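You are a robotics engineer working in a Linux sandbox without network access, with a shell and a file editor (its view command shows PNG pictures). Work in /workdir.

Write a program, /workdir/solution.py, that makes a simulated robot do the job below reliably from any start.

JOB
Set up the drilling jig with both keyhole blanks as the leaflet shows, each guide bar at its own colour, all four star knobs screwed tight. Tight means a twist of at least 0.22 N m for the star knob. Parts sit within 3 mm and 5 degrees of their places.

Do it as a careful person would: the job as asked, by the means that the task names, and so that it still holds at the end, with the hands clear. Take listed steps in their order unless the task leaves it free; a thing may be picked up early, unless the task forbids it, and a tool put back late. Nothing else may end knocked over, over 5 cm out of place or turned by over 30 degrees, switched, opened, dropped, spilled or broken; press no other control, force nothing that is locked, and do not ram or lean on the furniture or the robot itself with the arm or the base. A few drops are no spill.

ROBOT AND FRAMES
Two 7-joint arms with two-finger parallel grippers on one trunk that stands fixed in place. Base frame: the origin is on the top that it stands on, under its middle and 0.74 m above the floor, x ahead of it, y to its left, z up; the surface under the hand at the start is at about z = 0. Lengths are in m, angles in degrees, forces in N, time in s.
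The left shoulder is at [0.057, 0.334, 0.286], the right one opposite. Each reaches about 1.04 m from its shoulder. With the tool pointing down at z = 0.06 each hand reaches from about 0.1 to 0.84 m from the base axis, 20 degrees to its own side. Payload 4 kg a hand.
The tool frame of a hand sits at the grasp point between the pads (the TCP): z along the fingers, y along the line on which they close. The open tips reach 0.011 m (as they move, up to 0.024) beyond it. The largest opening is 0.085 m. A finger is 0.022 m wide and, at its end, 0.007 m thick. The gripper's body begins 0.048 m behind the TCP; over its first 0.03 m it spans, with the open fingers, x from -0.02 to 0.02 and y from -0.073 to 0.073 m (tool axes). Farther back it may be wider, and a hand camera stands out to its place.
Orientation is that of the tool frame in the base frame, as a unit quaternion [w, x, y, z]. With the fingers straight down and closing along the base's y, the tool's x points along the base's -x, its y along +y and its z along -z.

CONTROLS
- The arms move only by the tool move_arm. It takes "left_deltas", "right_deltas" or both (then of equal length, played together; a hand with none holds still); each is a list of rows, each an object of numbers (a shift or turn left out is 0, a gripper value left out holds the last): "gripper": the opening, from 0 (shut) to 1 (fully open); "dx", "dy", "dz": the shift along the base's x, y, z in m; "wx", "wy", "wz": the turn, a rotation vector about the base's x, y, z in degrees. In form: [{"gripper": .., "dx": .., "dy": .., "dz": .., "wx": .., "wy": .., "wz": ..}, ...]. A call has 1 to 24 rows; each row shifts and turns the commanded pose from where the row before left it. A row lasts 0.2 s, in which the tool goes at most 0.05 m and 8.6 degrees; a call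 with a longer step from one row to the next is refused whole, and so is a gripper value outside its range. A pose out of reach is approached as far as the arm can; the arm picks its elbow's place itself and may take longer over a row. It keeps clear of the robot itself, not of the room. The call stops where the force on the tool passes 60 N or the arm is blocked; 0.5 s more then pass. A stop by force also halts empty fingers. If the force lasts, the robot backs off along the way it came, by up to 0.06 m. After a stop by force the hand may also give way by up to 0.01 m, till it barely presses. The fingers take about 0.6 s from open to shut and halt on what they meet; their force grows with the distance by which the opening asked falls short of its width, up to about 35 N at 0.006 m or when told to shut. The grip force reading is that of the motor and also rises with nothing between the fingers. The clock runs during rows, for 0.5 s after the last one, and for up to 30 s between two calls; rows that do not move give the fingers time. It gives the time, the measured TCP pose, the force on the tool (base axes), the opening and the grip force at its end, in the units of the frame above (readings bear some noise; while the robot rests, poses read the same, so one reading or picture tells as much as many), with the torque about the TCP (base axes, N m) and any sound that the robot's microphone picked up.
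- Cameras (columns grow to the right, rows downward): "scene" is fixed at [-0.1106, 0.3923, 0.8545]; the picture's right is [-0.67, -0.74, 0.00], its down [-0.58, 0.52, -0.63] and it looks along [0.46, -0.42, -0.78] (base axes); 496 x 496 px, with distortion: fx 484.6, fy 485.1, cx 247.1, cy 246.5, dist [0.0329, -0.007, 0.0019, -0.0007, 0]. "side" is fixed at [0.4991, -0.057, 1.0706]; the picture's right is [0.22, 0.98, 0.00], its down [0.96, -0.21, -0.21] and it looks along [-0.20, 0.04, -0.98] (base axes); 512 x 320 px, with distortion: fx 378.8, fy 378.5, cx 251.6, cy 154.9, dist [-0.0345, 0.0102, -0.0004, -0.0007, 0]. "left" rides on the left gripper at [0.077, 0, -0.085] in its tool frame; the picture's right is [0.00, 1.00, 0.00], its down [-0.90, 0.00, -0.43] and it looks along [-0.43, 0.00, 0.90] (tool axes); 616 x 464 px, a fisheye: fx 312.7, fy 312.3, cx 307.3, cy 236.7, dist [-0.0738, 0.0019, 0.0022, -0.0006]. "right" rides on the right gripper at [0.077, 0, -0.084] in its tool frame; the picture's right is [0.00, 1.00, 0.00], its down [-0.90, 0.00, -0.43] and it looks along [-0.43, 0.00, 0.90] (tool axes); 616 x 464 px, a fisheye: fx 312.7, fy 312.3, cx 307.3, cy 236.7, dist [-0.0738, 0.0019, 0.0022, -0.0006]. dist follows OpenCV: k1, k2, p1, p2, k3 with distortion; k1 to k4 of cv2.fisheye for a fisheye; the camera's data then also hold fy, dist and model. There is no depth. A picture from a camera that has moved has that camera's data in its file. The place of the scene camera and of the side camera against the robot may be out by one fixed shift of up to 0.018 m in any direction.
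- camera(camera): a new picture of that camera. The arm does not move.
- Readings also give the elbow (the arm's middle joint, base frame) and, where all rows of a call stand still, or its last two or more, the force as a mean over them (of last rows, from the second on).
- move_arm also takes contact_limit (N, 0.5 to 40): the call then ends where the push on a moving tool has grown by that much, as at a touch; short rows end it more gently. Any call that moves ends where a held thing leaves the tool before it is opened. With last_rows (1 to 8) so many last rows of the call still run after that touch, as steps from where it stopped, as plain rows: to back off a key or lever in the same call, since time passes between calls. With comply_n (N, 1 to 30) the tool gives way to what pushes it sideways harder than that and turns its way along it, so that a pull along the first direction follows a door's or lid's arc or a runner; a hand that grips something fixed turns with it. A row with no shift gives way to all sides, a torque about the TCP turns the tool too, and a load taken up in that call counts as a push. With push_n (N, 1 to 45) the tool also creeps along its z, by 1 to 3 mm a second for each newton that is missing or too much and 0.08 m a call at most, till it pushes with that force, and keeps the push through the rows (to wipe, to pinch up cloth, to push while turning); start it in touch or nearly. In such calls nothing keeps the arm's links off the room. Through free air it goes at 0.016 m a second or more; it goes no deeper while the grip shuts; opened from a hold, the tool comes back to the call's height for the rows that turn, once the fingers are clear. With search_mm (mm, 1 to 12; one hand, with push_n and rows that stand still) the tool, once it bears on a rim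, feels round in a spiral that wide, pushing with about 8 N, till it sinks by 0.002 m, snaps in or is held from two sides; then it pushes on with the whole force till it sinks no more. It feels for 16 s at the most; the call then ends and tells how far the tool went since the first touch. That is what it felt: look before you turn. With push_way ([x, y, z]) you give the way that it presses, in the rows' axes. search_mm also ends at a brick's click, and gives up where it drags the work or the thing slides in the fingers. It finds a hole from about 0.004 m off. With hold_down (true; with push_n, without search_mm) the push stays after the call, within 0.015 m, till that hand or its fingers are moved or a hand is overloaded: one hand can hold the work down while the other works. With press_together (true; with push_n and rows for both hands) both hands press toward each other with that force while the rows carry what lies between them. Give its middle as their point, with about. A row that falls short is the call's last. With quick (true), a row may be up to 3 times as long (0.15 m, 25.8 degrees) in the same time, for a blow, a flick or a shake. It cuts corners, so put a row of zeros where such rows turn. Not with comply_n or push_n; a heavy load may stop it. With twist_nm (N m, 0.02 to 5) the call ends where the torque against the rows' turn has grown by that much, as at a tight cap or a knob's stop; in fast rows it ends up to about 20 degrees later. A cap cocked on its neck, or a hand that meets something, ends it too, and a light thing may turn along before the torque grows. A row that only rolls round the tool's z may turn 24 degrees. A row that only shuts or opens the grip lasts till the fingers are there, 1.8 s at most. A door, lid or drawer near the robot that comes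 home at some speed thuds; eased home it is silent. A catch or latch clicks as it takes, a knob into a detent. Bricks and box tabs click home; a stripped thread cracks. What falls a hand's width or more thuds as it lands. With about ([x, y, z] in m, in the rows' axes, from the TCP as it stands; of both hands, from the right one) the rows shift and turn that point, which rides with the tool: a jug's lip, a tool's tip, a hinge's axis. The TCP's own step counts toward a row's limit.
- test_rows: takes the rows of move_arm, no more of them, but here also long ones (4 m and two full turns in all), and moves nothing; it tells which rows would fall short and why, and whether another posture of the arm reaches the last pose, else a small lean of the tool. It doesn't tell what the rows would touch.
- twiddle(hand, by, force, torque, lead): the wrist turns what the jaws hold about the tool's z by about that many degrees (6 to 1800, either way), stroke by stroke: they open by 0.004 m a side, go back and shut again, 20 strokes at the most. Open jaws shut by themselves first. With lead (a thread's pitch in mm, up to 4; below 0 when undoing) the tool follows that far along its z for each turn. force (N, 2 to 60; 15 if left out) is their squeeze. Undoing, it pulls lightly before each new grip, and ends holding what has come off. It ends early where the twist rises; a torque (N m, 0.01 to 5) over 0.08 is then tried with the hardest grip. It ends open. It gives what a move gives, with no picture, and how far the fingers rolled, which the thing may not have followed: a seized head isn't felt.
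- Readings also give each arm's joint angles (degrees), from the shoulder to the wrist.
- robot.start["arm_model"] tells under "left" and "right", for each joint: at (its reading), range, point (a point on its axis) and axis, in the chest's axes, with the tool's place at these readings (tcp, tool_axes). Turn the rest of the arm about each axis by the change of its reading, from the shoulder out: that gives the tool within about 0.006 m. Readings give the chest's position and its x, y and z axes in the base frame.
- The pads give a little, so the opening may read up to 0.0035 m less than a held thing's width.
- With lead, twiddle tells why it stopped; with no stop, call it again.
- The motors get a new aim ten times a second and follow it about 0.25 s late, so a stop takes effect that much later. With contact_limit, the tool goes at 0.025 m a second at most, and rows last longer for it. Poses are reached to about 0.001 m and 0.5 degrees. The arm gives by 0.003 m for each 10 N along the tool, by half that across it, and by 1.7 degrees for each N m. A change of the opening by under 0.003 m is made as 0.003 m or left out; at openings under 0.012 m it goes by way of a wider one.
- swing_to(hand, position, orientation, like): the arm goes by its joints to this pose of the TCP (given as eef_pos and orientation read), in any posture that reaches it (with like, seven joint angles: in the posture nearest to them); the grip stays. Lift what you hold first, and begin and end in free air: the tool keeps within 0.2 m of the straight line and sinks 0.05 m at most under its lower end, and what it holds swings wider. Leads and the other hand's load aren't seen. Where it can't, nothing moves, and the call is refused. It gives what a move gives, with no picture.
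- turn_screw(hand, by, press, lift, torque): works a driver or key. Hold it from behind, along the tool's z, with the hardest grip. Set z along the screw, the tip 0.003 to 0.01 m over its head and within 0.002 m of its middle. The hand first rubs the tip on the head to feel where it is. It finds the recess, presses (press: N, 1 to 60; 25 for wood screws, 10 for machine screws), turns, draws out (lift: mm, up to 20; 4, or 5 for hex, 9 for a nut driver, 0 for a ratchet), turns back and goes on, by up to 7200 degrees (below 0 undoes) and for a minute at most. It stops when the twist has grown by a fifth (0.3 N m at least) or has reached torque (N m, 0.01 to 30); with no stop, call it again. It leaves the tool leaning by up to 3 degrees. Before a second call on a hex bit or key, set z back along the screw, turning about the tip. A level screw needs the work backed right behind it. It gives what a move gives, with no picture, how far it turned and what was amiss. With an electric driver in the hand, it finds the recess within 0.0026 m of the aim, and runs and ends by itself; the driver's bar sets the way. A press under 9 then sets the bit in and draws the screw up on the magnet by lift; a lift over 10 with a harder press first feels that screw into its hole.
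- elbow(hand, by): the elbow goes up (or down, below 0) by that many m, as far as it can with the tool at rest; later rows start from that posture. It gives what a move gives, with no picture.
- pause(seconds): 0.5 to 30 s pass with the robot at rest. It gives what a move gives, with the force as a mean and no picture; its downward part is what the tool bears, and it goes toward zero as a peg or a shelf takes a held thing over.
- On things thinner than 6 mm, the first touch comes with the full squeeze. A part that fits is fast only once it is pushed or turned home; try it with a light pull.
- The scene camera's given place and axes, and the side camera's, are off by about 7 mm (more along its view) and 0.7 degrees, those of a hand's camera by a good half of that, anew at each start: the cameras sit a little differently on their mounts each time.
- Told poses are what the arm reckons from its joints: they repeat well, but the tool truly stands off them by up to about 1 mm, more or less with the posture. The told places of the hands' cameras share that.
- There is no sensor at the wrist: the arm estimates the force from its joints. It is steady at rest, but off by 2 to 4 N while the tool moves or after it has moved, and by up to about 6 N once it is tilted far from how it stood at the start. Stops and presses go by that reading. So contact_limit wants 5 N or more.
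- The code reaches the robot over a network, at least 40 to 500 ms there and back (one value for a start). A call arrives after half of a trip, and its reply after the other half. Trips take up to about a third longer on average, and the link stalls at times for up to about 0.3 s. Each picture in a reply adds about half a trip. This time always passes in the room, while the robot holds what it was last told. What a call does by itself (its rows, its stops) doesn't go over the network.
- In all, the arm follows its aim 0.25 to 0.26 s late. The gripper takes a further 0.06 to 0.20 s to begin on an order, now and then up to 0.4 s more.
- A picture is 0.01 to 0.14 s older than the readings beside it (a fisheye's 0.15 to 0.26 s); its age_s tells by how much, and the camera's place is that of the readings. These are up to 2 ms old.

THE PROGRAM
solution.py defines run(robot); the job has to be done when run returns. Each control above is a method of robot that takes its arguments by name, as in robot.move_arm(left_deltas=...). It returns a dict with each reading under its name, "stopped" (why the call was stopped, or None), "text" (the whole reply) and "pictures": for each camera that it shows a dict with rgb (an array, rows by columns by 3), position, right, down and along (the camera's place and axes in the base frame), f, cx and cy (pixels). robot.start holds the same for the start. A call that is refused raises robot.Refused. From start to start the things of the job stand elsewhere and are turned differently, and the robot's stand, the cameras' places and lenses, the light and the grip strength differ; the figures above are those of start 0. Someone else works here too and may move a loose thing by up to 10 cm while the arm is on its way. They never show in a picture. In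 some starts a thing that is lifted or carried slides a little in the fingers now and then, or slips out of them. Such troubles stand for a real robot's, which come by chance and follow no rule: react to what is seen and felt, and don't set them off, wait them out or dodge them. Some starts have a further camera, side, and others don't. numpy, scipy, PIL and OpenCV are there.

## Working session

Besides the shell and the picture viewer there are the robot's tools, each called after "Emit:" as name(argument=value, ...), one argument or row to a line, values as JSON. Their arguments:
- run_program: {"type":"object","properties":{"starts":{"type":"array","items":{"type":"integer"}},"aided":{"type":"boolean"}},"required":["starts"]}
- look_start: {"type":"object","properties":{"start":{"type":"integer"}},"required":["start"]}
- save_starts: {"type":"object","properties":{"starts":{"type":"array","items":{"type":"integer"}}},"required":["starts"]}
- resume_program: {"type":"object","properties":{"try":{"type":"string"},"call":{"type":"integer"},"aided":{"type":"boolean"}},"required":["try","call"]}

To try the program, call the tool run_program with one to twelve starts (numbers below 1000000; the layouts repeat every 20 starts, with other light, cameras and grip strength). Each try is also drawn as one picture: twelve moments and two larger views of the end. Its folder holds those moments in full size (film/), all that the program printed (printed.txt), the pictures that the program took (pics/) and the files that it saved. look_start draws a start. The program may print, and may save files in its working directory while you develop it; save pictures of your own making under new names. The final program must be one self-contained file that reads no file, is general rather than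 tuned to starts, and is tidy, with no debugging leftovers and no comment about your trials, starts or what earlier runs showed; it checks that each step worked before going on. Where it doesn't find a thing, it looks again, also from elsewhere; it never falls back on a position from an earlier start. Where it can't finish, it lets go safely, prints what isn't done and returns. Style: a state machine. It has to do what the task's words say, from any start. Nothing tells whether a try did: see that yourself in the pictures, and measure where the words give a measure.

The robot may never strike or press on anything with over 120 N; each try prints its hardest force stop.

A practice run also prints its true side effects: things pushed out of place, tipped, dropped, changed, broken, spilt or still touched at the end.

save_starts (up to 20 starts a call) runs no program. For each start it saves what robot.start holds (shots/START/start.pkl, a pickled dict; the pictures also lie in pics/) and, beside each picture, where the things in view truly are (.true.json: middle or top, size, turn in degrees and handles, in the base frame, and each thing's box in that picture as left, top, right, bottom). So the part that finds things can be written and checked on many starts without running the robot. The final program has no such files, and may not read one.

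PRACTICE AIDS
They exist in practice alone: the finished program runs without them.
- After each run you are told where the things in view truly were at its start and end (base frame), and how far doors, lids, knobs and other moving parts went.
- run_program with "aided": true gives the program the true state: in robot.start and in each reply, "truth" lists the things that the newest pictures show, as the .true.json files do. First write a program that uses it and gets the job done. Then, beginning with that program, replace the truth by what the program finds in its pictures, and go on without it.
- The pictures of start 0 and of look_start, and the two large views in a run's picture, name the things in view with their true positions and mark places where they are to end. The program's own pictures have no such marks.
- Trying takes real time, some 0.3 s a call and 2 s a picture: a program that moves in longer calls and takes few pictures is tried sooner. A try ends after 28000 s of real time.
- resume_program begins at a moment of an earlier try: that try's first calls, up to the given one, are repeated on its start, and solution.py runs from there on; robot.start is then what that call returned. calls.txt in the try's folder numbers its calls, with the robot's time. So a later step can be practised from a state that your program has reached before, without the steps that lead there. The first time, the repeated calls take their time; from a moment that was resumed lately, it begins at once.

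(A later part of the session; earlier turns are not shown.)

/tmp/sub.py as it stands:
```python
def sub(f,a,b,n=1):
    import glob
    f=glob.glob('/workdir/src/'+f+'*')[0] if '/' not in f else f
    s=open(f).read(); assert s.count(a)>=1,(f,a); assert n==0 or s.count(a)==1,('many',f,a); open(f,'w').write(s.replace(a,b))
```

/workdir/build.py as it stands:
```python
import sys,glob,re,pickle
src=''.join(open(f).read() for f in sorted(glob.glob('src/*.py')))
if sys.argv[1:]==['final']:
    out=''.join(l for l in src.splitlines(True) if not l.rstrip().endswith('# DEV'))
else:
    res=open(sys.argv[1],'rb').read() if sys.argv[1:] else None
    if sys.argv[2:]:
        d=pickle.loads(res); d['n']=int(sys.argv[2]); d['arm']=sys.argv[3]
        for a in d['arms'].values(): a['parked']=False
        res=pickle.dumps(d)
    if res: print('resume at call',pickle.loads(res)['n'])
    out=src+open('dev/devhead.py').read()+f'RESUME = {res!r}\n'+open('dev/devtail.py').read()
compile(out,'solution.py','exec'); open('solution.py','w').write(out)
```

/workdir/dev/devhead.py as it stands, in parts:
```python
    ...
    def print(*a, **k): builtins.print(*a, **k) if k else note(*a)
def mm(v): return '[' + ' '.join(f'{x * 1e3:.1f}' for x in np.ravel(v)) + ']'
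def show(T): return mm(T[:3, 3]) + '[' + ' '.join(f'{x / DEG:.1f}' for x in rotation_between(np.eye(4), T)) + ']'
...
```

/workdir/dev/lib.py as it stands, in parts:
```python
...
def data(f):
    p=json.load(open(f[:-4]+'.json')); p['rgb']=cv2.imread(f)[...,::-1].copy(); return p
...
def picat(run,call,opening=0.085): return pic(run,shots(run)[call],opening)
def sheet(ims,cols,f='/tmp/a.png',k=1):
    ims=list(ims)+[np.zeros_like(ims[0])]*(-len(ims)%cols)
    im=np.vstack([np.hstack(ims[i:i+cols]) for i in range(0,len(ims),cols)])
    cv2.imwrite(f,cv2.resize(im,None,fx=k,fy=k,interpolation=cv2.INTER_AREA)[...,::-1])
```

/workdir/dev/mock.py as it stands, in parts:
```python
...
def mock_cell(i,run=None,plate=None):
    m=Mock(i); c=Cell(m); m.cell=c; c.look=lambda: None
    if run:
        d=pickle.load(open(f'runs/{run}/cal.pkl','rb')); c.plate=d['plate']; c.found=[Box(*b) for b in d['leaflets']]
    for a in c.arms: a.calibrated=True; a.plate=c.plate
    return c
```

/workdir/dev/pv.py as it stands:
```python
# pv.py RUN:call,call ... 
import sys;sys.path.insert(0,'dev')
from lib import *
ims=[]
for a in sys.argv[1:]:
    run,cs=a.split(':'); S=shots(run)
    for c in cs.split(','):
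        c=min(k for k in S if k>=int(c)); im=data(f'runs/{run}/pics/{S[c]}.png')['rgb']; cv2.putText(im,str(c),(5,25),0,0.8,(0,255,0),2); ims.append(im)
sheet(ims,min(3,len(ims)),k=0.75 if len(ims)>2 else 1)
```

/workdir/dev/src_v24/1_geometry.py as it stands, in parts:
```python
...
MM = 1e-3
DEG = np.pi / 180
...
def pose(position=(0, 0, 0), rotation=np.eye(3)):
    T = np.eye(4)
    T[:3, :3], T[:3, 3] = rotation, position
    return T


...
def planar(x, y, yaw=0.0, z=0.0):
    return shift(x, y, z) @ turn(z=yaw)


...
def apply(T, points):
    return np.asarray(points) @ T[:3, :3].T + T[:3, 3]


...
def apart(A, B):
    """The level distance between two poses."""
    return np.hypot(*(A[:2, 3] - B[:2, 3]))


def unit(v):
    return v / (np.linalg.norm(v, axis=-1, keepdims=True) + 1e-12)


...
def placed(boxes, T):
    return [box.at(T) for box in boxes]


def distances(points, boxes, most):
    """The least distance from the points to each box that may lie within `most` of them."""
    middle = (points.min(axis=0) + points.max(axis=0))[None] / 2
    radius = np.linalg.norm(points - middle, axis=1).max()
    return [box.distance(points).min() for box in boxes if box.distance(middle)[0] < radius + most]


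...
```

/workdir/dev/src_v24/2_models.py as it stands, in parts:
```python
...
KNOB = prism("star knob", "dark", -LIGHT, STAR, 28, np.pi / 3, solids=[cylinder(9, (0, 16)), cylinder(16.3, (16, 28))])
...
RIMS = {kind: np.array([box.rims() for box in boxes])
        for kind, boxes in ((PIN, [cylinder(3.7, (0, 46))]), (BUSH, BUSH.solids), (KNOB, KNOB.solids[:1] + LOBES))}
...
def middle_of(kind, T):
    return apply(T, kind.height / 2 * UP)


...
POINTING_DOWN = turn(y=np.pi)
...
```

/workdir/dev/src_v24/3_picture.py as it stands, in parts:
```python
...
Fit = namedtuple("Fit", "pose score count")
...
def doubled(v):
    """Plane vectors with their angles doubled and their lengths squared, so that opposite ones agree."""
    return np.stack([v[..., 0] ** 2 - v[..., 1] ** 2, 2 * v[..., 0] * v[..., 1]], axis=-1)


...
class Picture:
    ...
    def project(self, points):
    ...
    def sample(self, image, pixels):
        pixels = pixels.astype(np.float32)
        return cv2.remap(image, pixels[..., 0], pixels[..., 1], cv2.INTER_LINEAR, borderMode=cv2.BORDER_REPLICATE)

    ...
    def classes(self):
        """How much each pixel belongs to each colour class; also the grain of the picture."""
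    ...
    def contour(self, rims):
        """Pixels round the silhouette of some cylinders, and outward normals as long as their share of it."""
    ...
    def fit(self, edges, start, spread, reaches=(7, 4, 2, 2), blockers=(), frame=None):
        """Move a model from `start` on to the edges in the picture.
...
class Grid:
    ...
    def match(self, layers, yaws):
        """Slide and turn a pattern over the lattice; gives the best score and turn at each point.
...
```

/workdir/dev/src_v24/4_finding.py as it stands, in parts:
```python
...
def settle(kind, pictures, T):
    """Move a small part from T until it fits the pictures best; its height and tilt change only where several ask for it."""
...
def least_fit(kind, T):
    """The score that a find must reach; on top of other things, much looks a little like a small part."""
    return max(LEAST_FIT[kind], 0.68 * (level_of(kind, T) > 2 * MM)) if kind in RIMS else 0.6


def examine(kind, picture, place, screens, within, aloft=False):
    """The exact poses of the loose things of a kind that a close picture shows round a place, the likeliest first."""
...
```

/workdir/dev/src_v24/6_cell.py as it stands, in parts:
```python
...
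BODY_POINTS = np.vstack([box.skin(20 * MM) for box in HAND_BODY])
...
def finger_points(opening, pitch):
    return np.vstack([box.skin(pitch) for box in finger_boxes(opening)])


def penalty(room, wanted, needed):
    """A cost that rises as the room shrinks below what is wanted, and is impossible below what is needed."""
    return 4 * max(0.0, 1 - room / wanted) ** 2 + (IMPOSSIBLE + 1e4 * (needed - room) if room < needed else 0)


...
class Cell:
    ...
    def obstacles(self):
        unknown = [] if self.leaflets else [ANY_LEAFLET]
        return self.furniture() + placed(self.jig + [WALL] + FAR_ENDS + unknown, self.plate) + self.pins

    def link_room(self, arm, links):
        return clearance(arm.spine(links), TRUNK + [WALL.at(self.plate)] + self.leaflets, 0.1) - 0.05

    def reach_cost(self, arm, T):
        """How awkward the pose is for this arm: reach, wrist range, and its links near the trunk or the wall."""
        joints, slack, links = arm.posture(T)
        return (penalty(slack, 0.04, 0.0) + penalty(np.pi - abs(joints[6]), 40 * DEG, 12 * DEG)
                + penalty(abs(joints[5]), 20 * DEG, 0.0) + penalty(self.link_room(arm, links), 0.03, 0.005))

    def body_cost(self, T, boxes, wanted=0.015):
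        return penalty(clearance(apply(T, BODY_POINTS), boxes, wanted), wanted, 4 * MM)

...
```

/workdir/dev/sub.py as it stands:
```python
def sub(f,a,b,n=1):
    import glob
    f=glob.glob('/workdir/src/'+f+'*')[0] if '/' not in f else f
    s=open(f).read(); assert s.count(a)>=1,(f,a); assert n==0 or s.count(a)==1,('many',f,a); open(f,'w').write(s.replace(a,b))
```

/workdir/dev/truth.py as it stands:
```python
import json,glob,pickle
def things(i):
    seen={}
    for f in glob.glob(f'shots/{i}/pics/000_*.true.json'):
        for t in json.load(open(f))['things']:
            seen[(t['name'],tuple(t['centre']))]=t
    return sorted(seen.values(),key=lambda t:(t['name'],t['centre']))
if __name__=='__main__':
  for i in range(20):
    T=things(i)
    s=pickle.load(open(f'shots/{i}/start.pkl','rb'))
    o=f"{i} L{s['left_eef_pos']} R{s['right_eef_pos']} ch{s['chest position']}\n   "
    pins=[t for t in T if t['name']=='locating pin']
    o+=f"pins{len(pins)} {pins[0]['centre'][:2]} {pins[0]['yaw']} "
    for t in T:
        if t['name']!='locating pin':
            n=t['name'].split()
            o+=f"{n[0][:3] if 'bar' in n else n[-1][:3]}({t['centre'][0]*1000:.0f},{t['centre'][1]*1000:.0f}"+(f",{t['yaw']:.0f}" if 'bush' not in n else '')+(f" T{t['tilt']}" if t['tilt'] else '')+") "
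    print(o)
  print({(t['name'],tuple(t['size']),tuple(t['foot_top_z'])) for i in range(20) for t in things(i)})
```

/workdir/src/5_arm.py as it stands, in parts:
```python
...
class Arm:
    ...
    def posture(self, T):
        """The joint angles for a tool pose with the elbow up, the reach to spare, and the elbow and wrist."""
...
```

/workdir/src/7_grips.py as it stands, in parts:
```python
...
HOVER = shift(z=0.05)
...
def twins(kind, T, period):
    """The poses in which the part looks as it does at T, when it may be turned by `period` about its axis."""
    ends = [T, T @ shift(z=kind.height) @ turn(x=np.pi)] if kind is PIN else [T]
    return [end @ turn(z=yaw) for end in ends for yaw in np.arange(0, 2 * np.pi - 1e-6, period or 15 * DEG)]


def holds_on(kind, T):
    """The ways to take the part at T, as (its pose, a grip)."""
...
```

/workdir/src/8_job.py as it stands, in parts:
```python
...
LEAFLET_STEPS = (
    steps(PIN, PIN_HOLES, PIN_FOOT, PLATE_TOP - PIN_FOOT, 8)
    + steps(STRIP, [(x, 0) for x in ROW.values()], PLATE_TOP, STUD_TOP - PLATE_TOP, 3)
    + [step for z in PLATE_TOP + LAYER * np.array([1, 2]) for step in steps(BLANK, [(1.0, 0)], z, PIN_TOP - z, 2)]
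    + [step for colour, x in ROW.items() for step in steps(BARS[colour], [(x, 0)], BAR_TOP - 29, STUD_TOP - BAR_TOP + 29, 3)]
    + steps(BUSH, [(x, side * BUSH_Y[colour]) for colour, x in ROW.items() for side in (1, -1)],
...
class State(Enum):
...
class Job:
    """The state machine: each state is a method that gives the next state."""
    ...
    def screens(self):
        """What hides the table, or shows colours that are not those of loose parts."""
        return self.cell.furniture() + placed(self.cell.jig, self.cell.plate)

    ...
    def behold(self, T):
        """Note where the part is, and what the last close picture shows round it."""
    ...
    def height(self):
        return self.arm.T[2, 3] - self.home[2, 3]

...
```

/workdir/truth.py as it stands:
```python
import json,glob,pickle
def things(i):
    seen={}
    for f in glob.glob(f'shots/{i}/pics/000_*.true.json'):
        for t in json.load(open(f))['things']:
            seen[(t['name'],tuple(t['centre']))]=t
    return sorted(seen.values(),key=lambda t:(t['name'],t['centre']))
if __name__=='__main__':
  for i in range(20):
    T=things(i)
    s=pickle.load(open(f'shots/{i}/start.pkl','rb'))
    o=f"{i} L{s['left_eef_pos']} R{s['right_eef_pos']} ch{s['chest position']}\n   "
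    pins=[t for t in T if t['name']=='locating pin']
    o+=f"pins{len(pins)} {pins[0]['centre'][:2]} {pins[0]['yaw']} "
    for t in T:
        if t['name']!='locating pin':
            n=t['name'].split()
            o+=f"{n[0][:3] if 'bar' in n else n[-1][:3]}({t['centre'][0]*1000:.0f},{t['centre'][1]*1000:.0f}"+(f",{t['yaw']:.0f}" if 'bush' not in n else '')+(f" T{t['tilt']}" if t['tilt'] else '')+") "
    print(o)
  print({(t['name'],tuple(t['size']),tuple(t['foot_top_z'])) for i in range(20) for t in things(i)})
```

```bash
cd /workdir; python3 - <<'E'
import sys; sys.path.insert(0,'dev')
from sub import sub
sub('8','''            if kind is KNOB and self.height() < caught + 6 * MM * (searches > 0):       # it may have slid down in the fingers
                return State.START_THREAD
''','''            if kind is KNOB and self.height() < caught + 6 * MM * (searches >= self.setbacks % 3):
                return State.START_THREAD       # the hand stands higher if the knob has slid in the fingers
''')
E
dev/lg 024_start66 651 670 200; cat > dev/t36.py <<'E'
import sys;sys.path.insert(0,'dev')
from mock import *
run='024_start66'; c=mock_cell(6,run); c.leaflets=c.found
print([mm(a.shoulder) for a in c.arms], show(c.plate))
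for s in LEAFLET_STEPS[:18]: c.jig=c.jig+placed(s.kind.solids,s.seat)
j=Job(c.robot); j.cell=c; j.todo=LEAFLET_STEPS[18:]; c.arm=c.arms[1]
calls=[int(l.split()[0]) for l in open(f'runs/{run}/log.txt') if ' camera ' in l and 651<int(l.split()[0])<669]
print(calls)
j.picture=picat(run,calls[0])
T=next(examine(KNOB,j.picture,np.array([.134,-.279,0]),j.screens(),0.15)); j.behold(T); print(show(T))
boxes=c.obstacles(); clutter=j.sighting.clutter
rows=[]
for arm in c.arms:
  for src,g in holds_on(KNOB,T):
    P=src@g.tool; opening=g.width+2*g.gap
    fingers, body = apply(P, finger_points(round(opening, 4), 3 * MM)), apply(P, BODY_POINTS)
    jn,slack,links=arm.posture(P)
    t=[c.reach_cost(arm,P),sum(penalty(gap, 7 * MM, 0.5 * MM) for gap in clutter.distances(fingers)),penalty(min(clutter.distances(body)), 15 * MM, 4 * MM),
       sum(penalty(gap, 7 * MM, 0.5 * MM) for gap in distances(fingers, boxes, 0.01)),c.body_cost(P,boxes),c.body_cost(HOVER@P,boxes),c.reach_cost(arm,HOVER@P)]
    rows.append((sum(t),arm.name,show(P@POINTING_DOWN),np.round(t),round(slack*1e3),round(c.link_room(arm,links)*1e3),np.round(jn/DEG), mm(clutter.distances(fingers))))
for r in sorted(rows,key=lambda r:r[0])[:14]: print(*r)
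E
python3 -u dev/t36.py; python3 dev/pv.py 024_start66:$(awk '$2=="camera" && $1>651 && $1<669 {printf "%s,",$1}' runs/024_start66/log.txt | sed 's/,$//')
```

```text
651 t=1950.3 left: 3rows dz=25.0 -> [189.7 30.5 134.7] F [-0.3 -0.8 -0.5] open 0.0 
652 t=1953.6 left: 3rows dx=-51.1 dy=-18.9 -> [138.7 11.4 134.9] F [0.5 0.6 -0.1] open 0.0 
653 t=1954.9 left: 2rows dz=37.9 -> [139.0 11.7 173.2] F [-1.2 -1.0 0.1] open 0.0 
654 t=1957.9 swing_to hand: left position: [0.153 -0.223 0.173]  -> [152.1 -222.2 172.2] F [0.9 -1.0 0.5] open 0.0 
655 t=1959.4 left: 3rows dx=0.7 dz=-71.4 -> [153.2 -223.0 100.8] F [0.9 -0.4 0.4] open 0.0 
656 t=1961.0 left: 1rows dx=-8.3 dy=1.1 g=1.0 -> [145.3 -221.5 101.3] F [0.9 -1.4 -0.4] open 0.0852 
658 camera left
659 t=1971.0 left: 1rows dz=18.3 -> [145.3 -221.3 120.1] F [0.2 -1.0 -0.3] open 0.0852 
660 t=1972.5 swing_to hand: left position: [0.205 -0.174 0.119]  -> [206.1 -173.9 120.4] F [0.4 -0.5 -0.5] open 0.0852 
661 t=1973.6 left: 1rows dx=-0.9 dz=-19.6 g=1.0 -> [203.9 -174.1 99.2] F [-0.4 -0.5 1.1] open 0.0852 
663 camera left
664 t=1977.3 left: 1rows dz=20.0 -> [204.5 -174.0 120.0] F [0.7 -1.7 -0.5] open 0.0852 
665 t=1978.9 swing_to hand: left position: [0.102 -0.153 0.119]  -> [101.3 -151.8 119.1] F [0.0 0.0 0.2] open 0.0852 
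666 t=1980.0 left: 1rows dy=-0.7 dz=-18.3 g=1.0 -> [101.9 -153.3 101.0] F [0.3 -0.4 0.7] open 0.0852 
668 camera left
669 t=1996.9 left: 5rows dz=50.0 contact_limit: 30 -> [101.7 -153.0 151.2] F [-0.6 0.3 -0.9] open 0.0852 
670 t=1999.4 swing_to hand: left position: [0.212 -0.072 0.12]  -> [212.0 -72.7 120.5] F [-0.2 -1.3 -1.1] open 0.0852 
['[60.0 329.8 285.7]', '[59.8 -330.2 285.7]'] [214.6 124.5 0.0][0.0 0.0 -45.1]
[658, 663, 668]
   star knob [134.6 -279.0 0.0][0.0 0.0 28.8] 0.84 1
[134.6 -279.0 0.0][0.0 0.0 28.8]
3.267621099131766 left [134.8 -269.2 44.2][-23.8 -23.3 -88.9] [2. 0. 0. 0. 0. 0. 1.] 190 50 [ 80.  45.   0. 106. -89.   6. -82.] [43.8 147.4 144.9 144.9 146.9]
3.309584042578234 left [134.9 -266.2 44.2][-23.8 -23.3 -88.9] [2. 0. 0. 0. 0. 0. 1.] 187 50 [ 80.  44.   0. 106.  88.  -6. 102.] [42.4 147.4 144.8 144.8 146.8]
3.369224644837761 left [134.7 -273.2 44.2][-23.8 -23.3 -88.9] [2. 0. 0. 0. 0. 0. 1.] 194 50 [ 80.  45.   0. 105. -83.   6. -87.] [45.8 147.5 145.0 145.0 147.0]
3.6982957068030307 left [142.3 -274.8 43.4][-13.2 -3.4 -150.7] [0. 0. 0. 0. 2. 2. 0.] 131 50 [ 77.  54.   0.  72. -12.  52. -99.] [66.2 142.8 139.4 139.4 142.0]
3.816515386028673 left [134.8 -268.3 44.2][-15.9 -15.6 -90.2] [1. 0. 0. 0. 1. 1. 1.] 227 50 [  81.   46.    0.   95.  -10.   19. -161.] [48.8 149.2 146.3 146.3 148.5]
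5.696750182481557 left [134.9 -266.2 44.2][-23.2 23.7 86.6] [2. 0. 0. 0. 1. 1. 1.] 187 50 [ 80.  44.   0. 106.  88.  -6. -78.] [42.4 147.4 144.8 144.8 146.8]
5.949936366911718 left [134.6 -277.2 44.2][-23.8 -23.3 -88.9] [2. 0. 0. 2. 1. 1. 1.] 198 50 [ 80.  45.   0. 104. -78.   6. -93.] [48.1 147.6 145.1 145.1 147.0]
6.8078286465984235 left [134.8 -271.3 44.2][-15.9 -15.6 -90.2] [1. 0. 0. 2. 1. 1. 1.] 224 50 [  81.   46.    0.   95.  -10.   20. -161.] [50.3 149.2 146.3 146.3 148.6]
7.454536731426176 left [134.8 -269.2 44.2][-23.2 23.7 86.6] [2. 0. 0. 0. 2. 2. 1.] 190 50 [ 80.  45.   0. 106. -89.   6.  98.] [43.8 147.4 144.9 144.9 146.9]
117.23021523623851 left [134.6 -280.2 44.2][-23.8 -23.3 -88.9] [  2.   0.   0. 111.   1.   1.   1.] 201 50 [ 80.  45.   0. 104. -74.   6. -97.] [49.9 147.7 145.1 145.1 147.1]
122.11365985780185 left [143.2 -274.3 44.2][-7.5 29.4 28.1] [  0.   0.   0.   0. 120.   2.   0.] 154 50 [ 68.  55.   0.  78. -40.  51. 111.] [67.7 135.5 132.7 132.7 134.9]
128.81789643217132 left [145.8 -272.8 44.2][-7.5 29.4 28.1] [  0.   0.   0.   0. 128.   1.   0.] 154 50 [ 67.  55.   0.  78. -40.  51. 111.] [65.1 134.2 131.3 131.3 133.5]
171.34654935541357 left [131.7 -280.6 44.2][-26.3 -6.7 -149.2] [  0.   0.   0.   0. 171.   0.   0.] 142 50 [ 74.  54.   0.  75. -26.  49. -85.] [65.9 144.8 141.8 141.8 144.2]
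178.7204338860644 left [134.4 -279.1 44.2][-26.3 -6.7 -149.2] [  0.   0.   0.   0. 179.   0.   0.] 143 50 [ 73.  54.   0.  76. -26.  49. -85.] [66.3 143.5 140.4 140.4 142.8]
```

View /tmp/a.png

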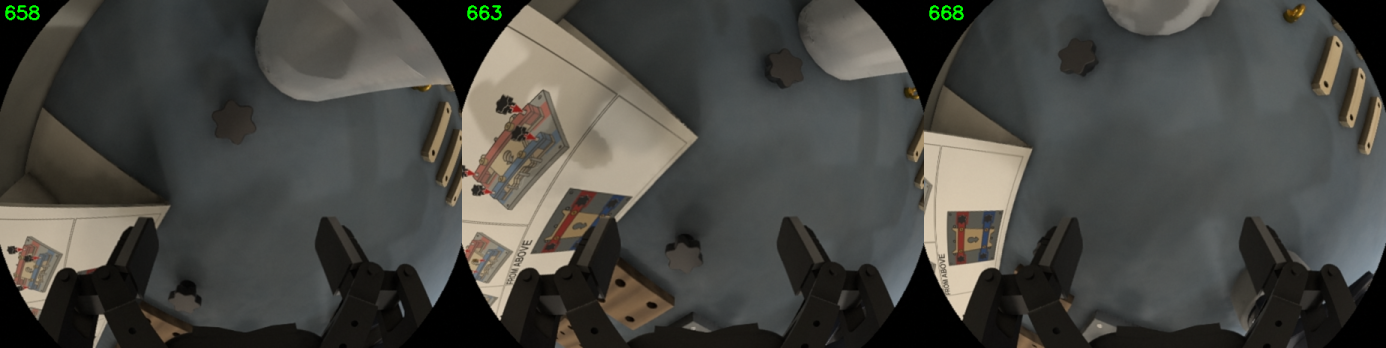

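```bash
cd /workdir; python3 - <<'E'
import sys; sys.path.insert(0,'dev')
from sub import sub
sub('8','''holds_on(kind, T), [T], self.sighting.clutter):''','''holds_on(kind, T), twins(kind, T, kind.period), self.sighting.clutter):''')
E
cat src/3*; sed -n '/== 9 /,/== 10/p' runs/024_start71/notes.txt | cut -c1-150; sed -n '/== 8 /,/== 9/p' runs/024_start71/notes.txt | cut -c1-150; dev/lg 024_start71 290 301 260
```

```text
# ---------------------------------------------------------------- pictures

Fit = namedtuple("Fit", "pose score count")


def ramp(value, low, high):
    return np.clip((value - low) / (high - low), 0, 1)


def doubled(v):
    """Plane vectors with their angles doubled and their lengths squared, so that opposite ones agree."""
    return np.stack([v[..., 0] ** 2 - v[..., 1] ** 2, 2 * v[..., 0] * v[..., 1]], axis=-1)


def grain(layers):
    """Across which direction (doubled) an edge runs at each point of the layers, whichever side is the lighter."""
    slopes = [np.dstack([ndimage.gaussian_filter(layer, 0.6, order=order) for order in ((0, 1), (1, 0))]) for layer in layers]
    power = sum((slope ** 2).sum(axis=2) for slope in slopes)
    usual = (power + ndimage.gaussian_filter(power, 1.5)) / 2 + 0.015 ** 2
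    return (sum(map(doubled, slopes)) / usual[..., None]).astype(np.float32)


class Picture:
    """One picture, with its camera's pose corrected by the mount found in calibration."""

    def __init__(self, data, mount=np.eye(4), grey=np.zeros(3), hand=()):
        axes = Rotation.from_matrix(np.array([data["right"], data["down"], data["along"]]).T)
        self.told = pose(data["position"], axes.as_matrix())
        self.T = self.told @ mount
        self.focal = np.array([data["f"], data.get("fy", data["f"])])
        self.centre = np.array([data["cx"], data["cy"]])
        self.dist = list(data.get("dist", [])) + [0.0] * 5
        self.fisheye = data.get("model") == "fisheye"
        self.image = cv2.GaussianBlur(np.asarray(data["rgb"], np.float32), (0, 0), 0.7)
        self.grey = grey            # the log colour of neutral grey in this camera
        self.hand = list(hand)      # the boxes of the hand that stand in the picture
        self._classes = None

    @property
    def eye(self):
        return self.T[:3, 3]

    def project(self, points):
        x, y, z = np.moveaxis((points - self.eye) @ self.T[:3, :3], -1, 0)
        k = self.dist
        if self.fisheye:
            r = np.hypot(x, y) + 1e-12
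            a = np.arctan2(r, z)
            scale = a * np.polyval([k[3], k[2], k[1], k[0], 1], a * a) / r
            u, v = x * scale, y * scale
        else:
            x, y = np.clip([x / np.maximum(z, 1e-3), y / np.maximum(z, 1e-3)], -1.5, 1.5)
            r2 = x * x + y * y
            scale = np.polyval([k[4], k[1], k[0], 1], r2)
            u = x * scale + 2 * k[2] * x * y + k[3] * (r2 + 2 * x * x)
            v = y * scale + 2 * k[3] * x * y + k[2] * (r2 + 2 * y * y)
        return np.stack([u, v], axis=-1) * self.focal + self.centre

    def shows(self, points, blockers=()):
        """Which points lie in the picture and are covered neither by the hand nor by `blockers`."""
        pixel = self.project(points)
        size = np.array(self.image.shape[1::-1])
        seen = ((pixel > 3) & (pixel < size - 4)).all(axis=-1)
        if self.fisheye:
            seen &= np.linalg.norm((pixel - self.centre) / self.focal, axis=-1) < 0.94
        for box in self.hand + list(blockers):
            seen &= ~box.hides(self.eye, points)
        return seen

    def sample(self, image, pixels):
        pixels = pixels.astype(np.float32)
        return cv2.remap(image, pixels[..., 0], pixels[..., 1], cv2.INTER_LINEAR, borderMode=cv2.BORDER_REPLICATE)

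    def colour_at(self, points):
        """The median log colour at those of the points that are in view."""
        pixels = self.project(points[self.shows(points)])
        return np.median(np.log(self.sample(self.image, pixels[None])[0] + 6), axis=0)

    def share(self, colour, points):
        return self.sample(self.classes()[colour], self.project(points)[None]).mean()

    def regrade(self, grey):
        self.grey, self._classes = grey, None

    def classes(self):
        """How much each pixel belongs to each colour class; also the grain of the picture."""
        if self._classes is None:
            log = np.log(self.image + 6) - self.grey
            red, blue = log[..., 0] - log[..., 1], log[..., 2] - log[..., 1]
            warm, light = red - blue, log.mean(axis=2)
            mat = (warm < -0.07) & (warm > -0.35) & (self.image[..., 2] > 30)
            light = light - np.median(light[mat] if mat.any() else light)
            hue = cv2.GaussianBlur(warm, (0, 0), 1.0)
            gold = ramp(-blue, 0.5, 0.8) * ramp(-red, -0.8, -0.6)
            glare = cv2.dilate(gold, np.ones((7, 7))) * ramp(light, 0.2, 0.45) * ramp(-blue, 0.1, 0.25)
            ridge = cv2.morphologyEx(log[..., 2], cv2.MORPH_TOPHAT, cv2.getStructuringElement(cv2.MORPH_ELLIPSE, (19, 19)))
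            self._classes = {
                "red": ramp(red, 0.5, 0.75),
                "blue": ramp(-warm, 0.42, 0.62),
                "wood": ramp(warm, 0.1, 0.24) * ramp(-red, -0.6, -0.45) * ramp(blue, -0.7, -0.5),
                "gold": np.maximum(gold, glare),
                "paper": ramp(light, 0.2, 0.45) * ramp(warm, -0.1, -0.02),
                "dark": ramp(hue, -0.09, 0.0) * ramp(-hue, -0.26, -0.16) * ramp(-light, -0.2, 0.1),
                "mat": ramp(-hue, 0.03, 0.08) * ramp(hue, -0.42, -0.32),
                "steel": ramp(ridge, 0.1, 0.25) * (1 - gold),
                "grain": grain([light, warm]),
            }
        return self._classes

    def contour(self, rims):
        """Pixels round the silhouette of some cylinders, and outward normals as long as their share of it."""
        pixels = self.project(rims)
        corner = pixels.min(axis=(0, 1)) - 1
        fine = np.round((pixels - corner) * 4).astype(np.int32)
        mask = np.zeros(fine.max(axis=(0, 1))[::-1] + 4, np.uint8)
        for rim in fine:
            cv2.fillConvexPoly(mask, cv2.convexHull(rim), 1)
        line = cv2.findContours(mask, cv2.RETR_EXTERNAL, cv2.CHAIN_APPROX_NONE)[0][0][:, 0]
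        normals = (np.roll(line, 4, axis=0) - np.roll(line, -4, axis=0))[::5, ::-1] * [1, -1]
        return line[::5] / 4 + corner, normals / np.linalg.norm(normals, axis=1).sum()

    def likeness(self, kind, T, shifts=np.zeros((1, 3))):
        """How well edges and colours bear out a small part's silhouette, about 0 to 1, at T moved by each shift."""
        line, normals = self.contour(apply(T, RIMS[kind]))
        middle, out, classes = middle_of(kind, T), unit(normals), self.classes()
        pixels = (line + (self.project(middle + shifts) - self.project(middle))[:, None]).astype(np.float32)
        edge = (self.sample(classes["grain"], pixels) * doubled(out)).sum(axis=2)
        step = self.sample(classes[kind.colour], pixels - 2 * out) - self.sample(classes[kind.colour], pixels + 2 * out)
        return (0.77 * edge + 0.23 * step) @ np.linalg.norm(normals, axis=1)

    def find_edges(self, edges, T, reach, blockers=()):
        """For the model's edge points in view: those points, the pixel of the nearby edge, its normal, and whether there is one."""
        points, normals = apply(T, edges.points), edges.normals @ T[:3, :3].T
        facing = (normals * unit(self.eye - points)).sum(axis=1) > 0.03
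        use = self.shows(points, blockers) & ~(edges.walled & facing)
        points, normals = points[use], normals[use]
        if not use.any():
            return points, points[:, :2], points[:, :2], use[use]
        pixel = self.project(points)
        along = self.project(points + MM * np.cross(T[:3, 2], normals)) - pixel
        across = unit(along[:, ::-1] * [1, -1])
        across *= np.sign(((self.project(points + MM * normals) - pixel) * across).sum(axis=1))[:, None]
        steps = np.arange(-reach - 1.5, reach + 1.51, 0.5)
        profile = self.sample(self.image, pixel[:, None] + steps[:, None] * across[:, None])
        profile = (profile * edges.tones[use][:, None]).sum(axis=2)
        drop, steps = profile[:, :-4] - profile[:, 4:], steps[2:-2]
        best = (drop * (1 - 0.4 * (steps / steps[-1]) ** 2))[:, 1:-1].argmax(axis=1) + 1
        before, peak, after = (drop[np.arange(len(best)), best + i] for i in (-1, 0, 1))
        offset = steps[best] + 0.25 * (before - after) / np.minimum(before - 2 * peak + after, -1e-6)
        found = (peak > 4) & (np.abs(offset - steps[best]) < 0.6)
        return edges.points[use], pixel + np.where(found, offset, 0)[:, None] * across, across, found

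    def misfit(self, marks, T):
        points, pixel, across, found = marks
        return ((self.project(apply(T, points)) - pixel) * across).sum(axis=1)[found]

    def fit(self, edges, start, spread, reaches=(7, 4, 2, 2), blockers=(), frame=None):
        """Move a model from `start` on to the edges in the picture.

        `spread` says how freely it may shift and turn in its own axes, or in those of `frame`.
        """
        frame = start if frame is None else frame
        spread, step, inside = np.asarray(spread, float), np.zeros(6), inverse(frame) @ start

        def moved(by):
            return nudged(frame, by) @ inside

        for reach in reaches:
            marks = self.find_edges(edges, moved(step), reach, blockers)
            if marks[3].sum() < 6:
                return Fit(start, 0.0, len(marks[3]))
            slope = np.stack([self.misfit(marks, moved(step + 1e-5 * axis)) for axis in np.eye(6)], axis=1)
            error = self.misfit(marks, moved(step))
            slope = (slope - error[:, None]) / 1e-5
            change = np.zeros(6)
            for _ in range(6):
                weight = 2.0 / (1 + ((error + slope @ change) / max(0.4, reach / 4)) ** 2)
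                change = np.linalg.solve((slope.T * weight) @ slope + np.diag(spread ** -2),
                                         -(slope.T * weight) @ error - step / spread ** 2)
            step += change
        good = np.abs(self.misfit(marks, moved(step))) < 1.0
        return Fit(moved(step), good.sum() / len(marks[3]), len(marks[3]))


class Grid:
    """A level, square lattice of points; index (i, j) runs along the base's x and y."""

    def __init__(self, centre, half, pitch):
        self.pitch, count = pitch, int(half / pitch)
        self.corner = np.asarray(centre[:2]) - count * pitch
        line = np.arange(2 * count + 1) * pitch
        self.xy = self.corner + np.stack(np.meshgrid(line, line, indexing="ij"), axis=-1)

    def points(self, z):
        return np.dstack([self.xy, np.full(self.xy.shape[:2], z)])

    def heights(self, boxes):
        """How high the upright boxes reach over each point."""
        tops = [(box.T[2, 3] + box.half[2]) * (box.distance(self.points(box.T[2, 3]).reshape(-1, 3)) < 0) for box in boxes]
        return np.max(tops, axis=0).reshape(self.xy.shape[:2])

    def lay(self, picture, z, *colours, blockers=()):
        """The picture's colour classes as they fall on the plane at height z, then where it shows that plane."""
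        points = self.points(z)
        pixels = picture.project(points)
        return [picture.sample(picture.classes()[colour], pixels) for colour in colours] + [picture.shows(points, blockers)]

    def stencil(self, outlines, yaw, half):
        """A kernel that is 1 inside the turned outlines."""
        count = int(half * MM / self.pitch) + 1
        kernel = np.zeros((2 * count + 1,) * 2, np.uint8)
        for outline in outlines:
            corners = outline @ turn(z=yaw)[:2, :2].T * MM / self.pitch + count
            cv2.fillPoly(kernel, [np.round(corners[:, ::-1] * 16).astype(np.int32)], 1, shift=4)
        return kernel.astype(np.float32)

    def match(self, layers, yaws):
        """Slide and turn a pattern over the lattice; gives the best score and turn at each point.

        Each layer is a map of +1, -1 or 0 (unseen), the outlines where it should be +1, and those where it should be -1.
        """
        half = max(np.linalg.norm(outline, axis=1).max() for _, on, off in layers for outline in on + off)
        scores = []
        for yaw in yaws:
            score = 0
            for signs, on, off in layers:
                inside = self.stencil(on, yaw, half)
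                outside = self.stencil(off, yaw, half) * (1 - inside)
                kernel = inside / inside.sum() - outside / outside.sum()
                score = score + cv2.filter2D(signs, -1, kernel, borderType=cv2.BORDER_CONSTANT)
            scores.append(score / (2 * len(layers)))
        return np.max(scores, axis=0), yaws[np.argmax(scores, axis=0)]

    def peaks(self, score, yaw, least, spacing):
        """Scores and poses of the local maxima, best first."""
        tops = np.argwhere((score > least) & (score == ndimage.maximum_filter(score, 5)))
        kept = []
        for i, j in sorted(tops, key=lambda top: -score[tuple(top)]):
            T = planar(*self.xy[i, j], yaw[i, j])
            if all(apart(T, other) > spacing for _, other in kept):
                kept.append((float(score[i, j]), T))
        return kept


def signed(share, seen):
    return ((2 * share - 1) * seen).astype(np.float32)

== 9 keyhole blank call 328
   keyhole blank [301.6 308.5 17.5][0.0 0.0 -179.3] 0.98 167
   plan right cost 2.4 grip [-4.2 27.5 27.2][0.0 -0.0 5.0]
   again [2.8 2.0 -0.1][0.0 -0.0 -0.5] 0.96 128
   gripped 36.0 off [-0.1 -0.3 0.8][-0.1 -0.1 0.1]
   at seat [0.3 -0.1 0.0] 0.99 178 open 36.0 call 352
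   held [0.1 -0.4 0.8][0.1 -0.5 -0.7] 0.90 0.84 0.91 80
   down [0.2 -0.2 0.1] [-0.2 0.2 -0.9] F [-0.1 -0.9  0.6]
   check [0.4 0.6 -0.5][0.0 -0.1 0.2] 0.93 128
== 10 red guide bar call 360
== 8 keyhole blank call 273
   keyhole blank [301.8 183.8 17.4][0.0 -0.0 0.7] 0.99 167
   plan left cost 0.5 grip [-4.2 -27.5 27.2][-0.0 -0.0 -5.0]
   again [-1.5 -0.2 0.1][0.0 -0.1 -0.0] 0.95 131
   gripped 36.0 off [0.0 0.0 -0.2][-0.5 -0.1 -0.1]
   at seat [0.2 0.4 0.4] 0.99 177 open 36.0 call 291
   held [0.1 0.9 0.9][-0.2 -0.4 0.6] 0.89 0.86 0.85 90
   down [-0.0 0.0 -0.1] [0.4 -0.5 12.2] F [-0.1 -0.9 -0.9]
   searched [-0.3 0.5 2.1] [-2.3 2.0 -0.9] F [-0.6 -1.6  1.3]
   down [-0.3 0.6 2.1] [-1.9 2.0 -0.9] F [-1.2 -1.6  3.1]
   check [1.0 2.4 -0.2][-0.0 -0.0 0.1] 0.92 126
   check [1.9 2.0 -0.5][0.0 -0.0 -0.0] 0.99 167
CHECK: the keyhole blank isn't in its place
   recover call 306 at [366.6 12.9 141.0][-2.3 11.9 24.5] open 85.3
   keyhole blank [317.4 -8.0 28.5][0.0 0.0 0.6] 0.95 157
   plan left cost 0.0 grip [-4.2 27.5 27.2][0.0 -0.0 5.0]
   again [-0.2 0.4 -0.9][0.0 -0.0 -0.0] 0.91 127
   gripped 36.0 off [0.7 -0.0 0.1][-0.1 -0.0 0.1]
   at seat [0.8 0.5 0.3] 0.99 174 open 36.0 call 320
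   held [-0.3 0.6 1.1][-0.0 -0.0 -0.5] 0.92 0.78 0.82 90
   down [-0.2 0.1 -0.1] [0.0 -0.1 -0.1] F [-0.4 -0.4  4.4]
   check [0.7 0.3 -0.3][0.0 -0.1 -0.0] 0.93 134
== 9 keyhole blank call 328
291 camera left
292 t=648.9 left: 1rows dy=-0.6 dz=-7.3 wy=0.5 wz=0.6 -> [311.9 -37.9 85.7] F [-1.6 -0.8 -2.7] open 0.036 
293 t=654.6 left: 24rows dx=1.0 dy=-1.2 dz=-7.7 contact_limit: 12 -> [312.7 -39.4 78.9] F [-0.7 -0.2 -0.1] open 0.0356 
294 t=660.3 left: 24rows dx=-1.1 dy=1.1 dz=-3.1 contact_limit: 12 -> [311.8 -39.0 76.8] F [-0.6 -0.8 -1.3] open 0.0356 
295 t=662.2 left: 6rows dz=-22.3 contact_limit: 8 -> [312.2 -38.8 68.2] F [-0.1 -0.9 -0.9] open 0.0356 
296 t=671.9 left: 2rows push_n: 12 push_way: [0 0 -1] search_mm: 4 -> [309.5 -36.3 55.1] F [-0.6 -1.6 1.3] open 0.0356 
297 t=673.3 left: 1rows dz=-2.1 contact_limit: 8 -> [309.9 -36.3 55.1] F [-1.2 -1.6 3.1] open 0.0356 
298 t=675.0 left: 1rows g=0.4823529411764706 -> [310.0 -36.2 55.0] F [-0.6 -1.2 0.5] open 0.0416 
299 t=676.9 left: 5rows dz=50.0 -> [309.9 -35.7 103.1] F [0.4 -1.1 -1.5] open 0.0416 
301 camera left
```

```bash
cd /workdir; grep -n "star knob" runs/024_start75/notes.txt | cut -c1-120 | head -60; grep -nE "^[A-Z_]+:" runs/024_start75/notes.txt | cut -c1-150
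```

```text
146:== 16 star knob call 491
147:   star knob [524.5 296.9 0.0][0.0 0.0 51.7] 0.93 1
159:== 17 star knob call 528
160:   star knob [505.2 -300.4 0.0][0.0 0.0 79.9] 0.94 1
172:== 18 star knob call 563
173:   star knob [480.8 -220.5 0.0][0.0 0.0 55.0] 0.96 1
185:== 19 star knob call 592
186:   star knob [426.6 98.0 10.0][0.0 0.0 77.9] 0.51 1
187:   star knob [385.9 9.1 33.7][22.6 88.1 24.5] 0.31 1
188:   star knob [319.4 87.8 18.0][0.0 0.0 57.8] 0.34 1
189:   star knob [364.8 107.7 14.7][110.6 -59.5 -125.5] 0.24 1
190:   star knob [234.9 89.9 32.7][-32.4 94.1 75.1] 0.31 1
191:   star knob [319.3 93.1 26.5][88.9 -30.0 -131.4] 0.34 1
192:   star knob [315.5 93.9 33.7][110.7 -33.0 -112.4] 0.39 1
193:   star knob [249.6 102.1 14.7][-103.6 68.2 123.8] 0.34 1
194:no star knob is known of; looking over the table again
195:   star knob [220.2 -73.6 33.7][21.0 88.6 26.1] 0.29 1
196:   star knob [325.1 -103.1 26.5][-52.9 68.7 114.5] 0.27 1
197:   star knob [428.1 95.2 0.0][0.0 0.0 77.9] 0.52 1
198:   star knob [386.5 52.0 32.7][23.5 87.8 23.5] 0.36 1
199:   star knob [387.0 -7.7 32.7][22.6 88.1 24.5] 0.25 1
200:no star knob is known of; looking over the table again
201:   star knob [234.1 -116.7 33.7][-54.3 90.2 92.2] 0.32 1
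202:   star knob [232.8 -12.5 47.0][29.0 177.6 0.0] 0.34 1
203:   star knob [427.2 97.1 0.0][0.0 0.0 78.3] 0.55 1
```

```bash
cd /workdir; python3 - <<'E'
import sys; sys.path.insert(0,'dev')
from sub import sub
sub('8','''        for searches in range(4):''','''        for attempt in range(5):''')
sub('8','''(searches >= self.setbacks % 3)''','''(attempt > self.setbacks % 3)''')
sub('8','''            if searches < 3:
''','''            if 0 < attempt < 4:     # the first stop may be a false one
''')
E
sed -n '203,230p' runs/024_start75/notes.txt | cut -c1-150; cat > dev/t37.py <<'E'
import sys;sys.path.insert(0,'dev')
from lib import *
run='024_start75'; p=picat(run,596)
T=planar(.4272,.0971,78*DEG); f=settle(KNOB,[p],T); print(show(f.pose),f.score); T=f.pose
line,normals=p.contour(apply(T,RIMS[KNOB])); out=unit(normals); cl=p.classes(); px=line[None].astype(np.float32)
edge=(p.sample(cl['grain'],px)*doubled(out)).sum(axis=2)[0]; step=(p.sample(cl['dark'],px-2*out)-p.sample(cl['dark'],px+2*out))[0]
print(np.round(edge,1)); print(np.round(step,1))
c=np.round(p.project(middle_of(KNOB,T))).astype(int); s=np.s_[c[1]-50:c[1]+50,c[0]-50:c[0]+50]
raw=data(p.file)['rgb'][s]; log=np.log(p.image+6)-p.grey
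def g(a,lo,hi): return np.repeat((np.clip((a[s]-lo)/(hi-lo),0,1)*255).astype(np.uint8)[...,None],3,2)
print(raw[50,50],raw[50,10],raw[90,50])
sheet([cv2.resize(i,None,fx=4,fy=4,interpolation=cv2.INTER_NEAREST) for i in (np.clip(raw*2.0,0,255).astype(np.uint8),g(cl['dark'],0,1),g(log[...,0]-log[...,2],-.4,.2),g(np.linalg.norm(cl['grain'],axis=2),0,1.2))],4)
E
python3 dev/t37.py
```

```text
   star knob [427.2 97.1 0.0][0.0 0.0 78.3] 0.55 1
   studied 3 [427.2 97.1 14.7] tilt 0 level 0.7 0.55
   plan right cost 3.0 grip [-0.0 0.0 41.8][0.0 -0.0 0.0]
   again [-0.2 -0.6 0.0][0.0 0.0 1.6] 0.53 1
   gripped 30.4 off [-0.3 0.1 0.4][0.2 -0.1 -0.2]
   at seat [0.3 -0.2 0.6] 1.00 116 open 30.4 call 734
   down [0.2 -0.0 -0.1] [0.4 0.5 10.8] F [ 1.8 -1.   0.2]
   searched [-0.1 0.5 -0.2] [-0.4 0.2 7.2] F [-0.5 -1.1  1.6]
   down [-0.1 0.5 -0.1] [-0.4 0.2 7.2] F [-0.3 -1.2  1.6]
   turned [0.5 -1.1 6.8] q7 -52
   pulled [0.5 -1.1 6.8]
   twiddle [0.3 -1.0 4.8] 870.0 None
   twiddle [-0.9 -0.5 3.5] 720.0 None
   twiddle [-0.6 -0.6 1.8] 424.0 the twist at the wrist rose to the torque asked for
   felt 0.9 True
[427.2 97.1 0.0][0.0 0.0 78.0] 0.4708306992381824
[ 0.7  0.7  0.7  0.4  0.4  0.3  0.5  0.6  0.5  0.2  0.6  0.5  1.1  1.2  1.3  1.   1.   1.1  1.1  0.9  0.6  0.3  0.4  0.6  0.5  0.4  0.6  0.7  0.7  0.3  0.7  0.5  0.2
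  0.3  1.1  0.9  0.3  0.1  0.6  0.4  0.4  0.4  0.6  0.4  0.5  0.4  0.3  0.2  0.3  0.3  0.5  0.8  1.3  0.8  0.3  0.6  1.   1.2  1.2  0.5  0.2  0.2 -0.2  0.5  0.4  0.4
  0.6  0.8  0.  -0.   0.7  0.9  0.8 -0.1 -0.2  0.6  0.7  0.8  0.9  0.5  1.   0.7 -0.2  0.   0.7  0.4  0.3  1.   0.5  0.1 -0.3  0.3  0.5  0.4  0.4  0.2  0.9  1.3  0.7
  0.6  0.1  0.2  0.1 -0.   0.3  0.3 -0.4 -0.1 -0.3 -0.9 -0.3  0.3  0.5  0.8  1.2  0.9  0.9  0.7  0.9  0.7  0.1  0.1  0.2  0.3  1.1  1.2  0.7  1.   0.6  0.4 -0.   0.4
  0.9  0.7]
[0.9 0.9 0.9 0.8 0.6 0.6 0.9 1.  1.  1.  1.  1.  1.  1.  1.  1.  1.  1.  1.  0.9 0.9 0.9 0.9 0.9 0.9 0.9 0.9 0.7 0.8 1.  1.  1.  1.  0.9 0.9 0.7 0.  0.1 0.6 0.7 0.8 1.
 0.5 0.1 0.  0.  0.  0.  0.  0.  0.  0.  0.  0.  0.  0.  0.  0.  0.  0.  0.  0.  0.  0.  0.  0.  0.  0.  0.  0.  0.  0.  0.  0.  0.  0.  0.  0.  0.  0.  0.  0.  0.  0.
 0.  0.  0.  0.  0.  0.  0.  0.  0.  0.  0.  0.  0.  0.  0.  0.  0.  0.  0.  0.  0.  0.  0.  0.  0.  0.  0.  0.  0.  0.  0.  0.4 0.4 0.5 0.7 0.6 0.1 0.  0.  0.  0.4 0.4
 0.4 0.3 0.2 0.2 0.4 0.7 0.9 0.9]
[47 49 47] [100  88  70] [55 61 63]
```

View /tmp/a.png

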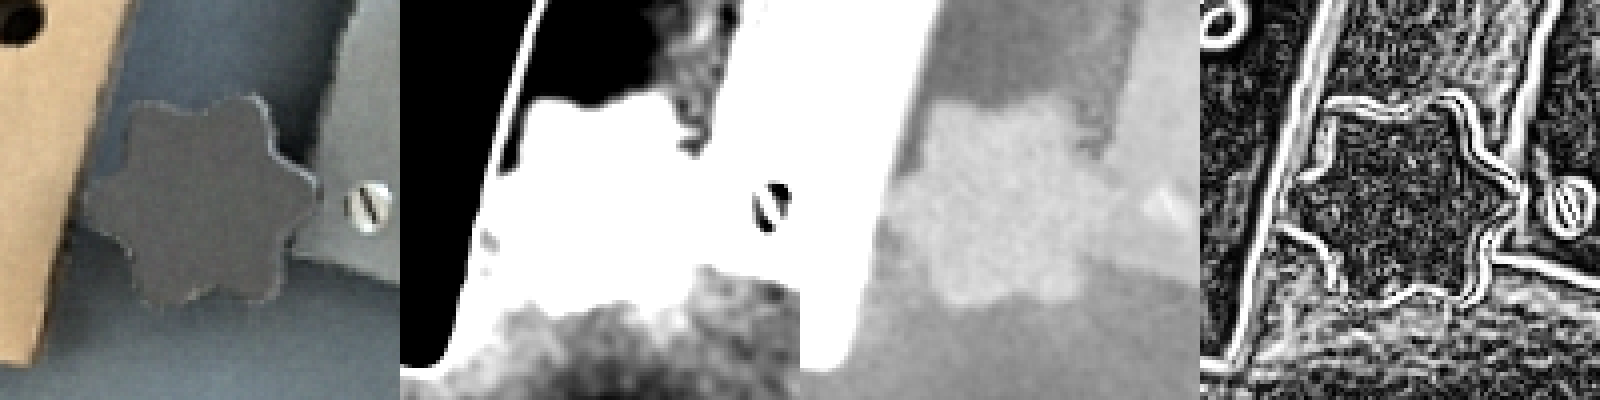

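```bash
cd /workdir; python3 - <<'E'
import glob,re,collections
rows=[]
for f in sorted(glob.glob('runs/02[0-9]*/notes.txt')):
    for l in open(f):
        m=re.match(r"   star knob \[(\S+) (\S+) (\S+)\]\[(\S+) (\S+) (\S+)\] (\S+) 1",l)
        if m:
            x,y,z,a,b,c,s=map(float,m.groups()); rows.append((f[5:16],x,y,z,a,b,s))
print(len(rows))
table=lambda r: (abs(r[3])<2 and abs(r[5])<1) or (abs(r[3]-28)<1 and abs(r[4])+abs(r[5])>170 and max(abs(r[4]),abs(r[5]))>125) or 8<r[3]<15.5 and abs(r[5])>1
h=collections.Counter((table(r),round(r[6]*20)/20) for r in rows)
for t in (True,False): print(t,sorted((k[1],v) for k,v in h.items() if k[0]==t))
for r in rows:
    if table(r) and 0.36<r[6]<0.7: print(r)
E
```

```text
98
True [(0.25, 1), (0.35, 1), (0.5, 1), (0.55, 1), (0.75, 2), (0.85, 9), (0.9, 14), (0.95, 27), (1.0, 11)]
False [(0.25, 2), (0.3, 8), (0.35, 15), (0.4, 1), (0.45, 2), (0.5, 1), (0.85, 2)]
('024_start75', 428.1, 95.2, 0.0, 0.0, 0.0, 0.52)
('024_start75', 427.2, 97.1, 0.0, 0.0, 0.0, 0.55)
```

```bash
cd /workdir; python3 - <<'E'
import sys; sys.path.insert(0,'dev')
from sub import sub
sub('2','KNOB: 0.55}\nWOOD','KNOB: 0.46}\nWOOD')
sub('4','''    return max((fit._replace(score=fit.score - doubt) for fit, doubt in fits), key=lambda fit: fit.score,
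               default=Fit(pose(place), 0.0, 0))
''','''    return max((fit._replace(score=fit.score - doubt) for fit, doubt in fits),
               key=lambda fit: (fit.score > least_fit(kind, fit.pose), fit.score), default=Fit(pose(place), 0.0, 0))
''')
sub('8','''        if fit.score < 0.5 or apart(fit.pose, T) > 4.5 * MM''','''        if fit.score < (0.4 if kind is KNOB else 0.5) or apart(fit.pose, T) > 4.5 * MM''')
sub('3','''        """For the model's edge points in view: those points, the pixel of the nearby edge, its normal, and whether there is one."""''',
'''        """The model's edge points in view; for each, the pixel and normal of the edge near it, and whether there is one."""''')
E
python3 build.py runs/024_start77/ck18.pkl; awk 'length>130' src/* | grep -v "# DEV"
```

```text
resume at call 616
```

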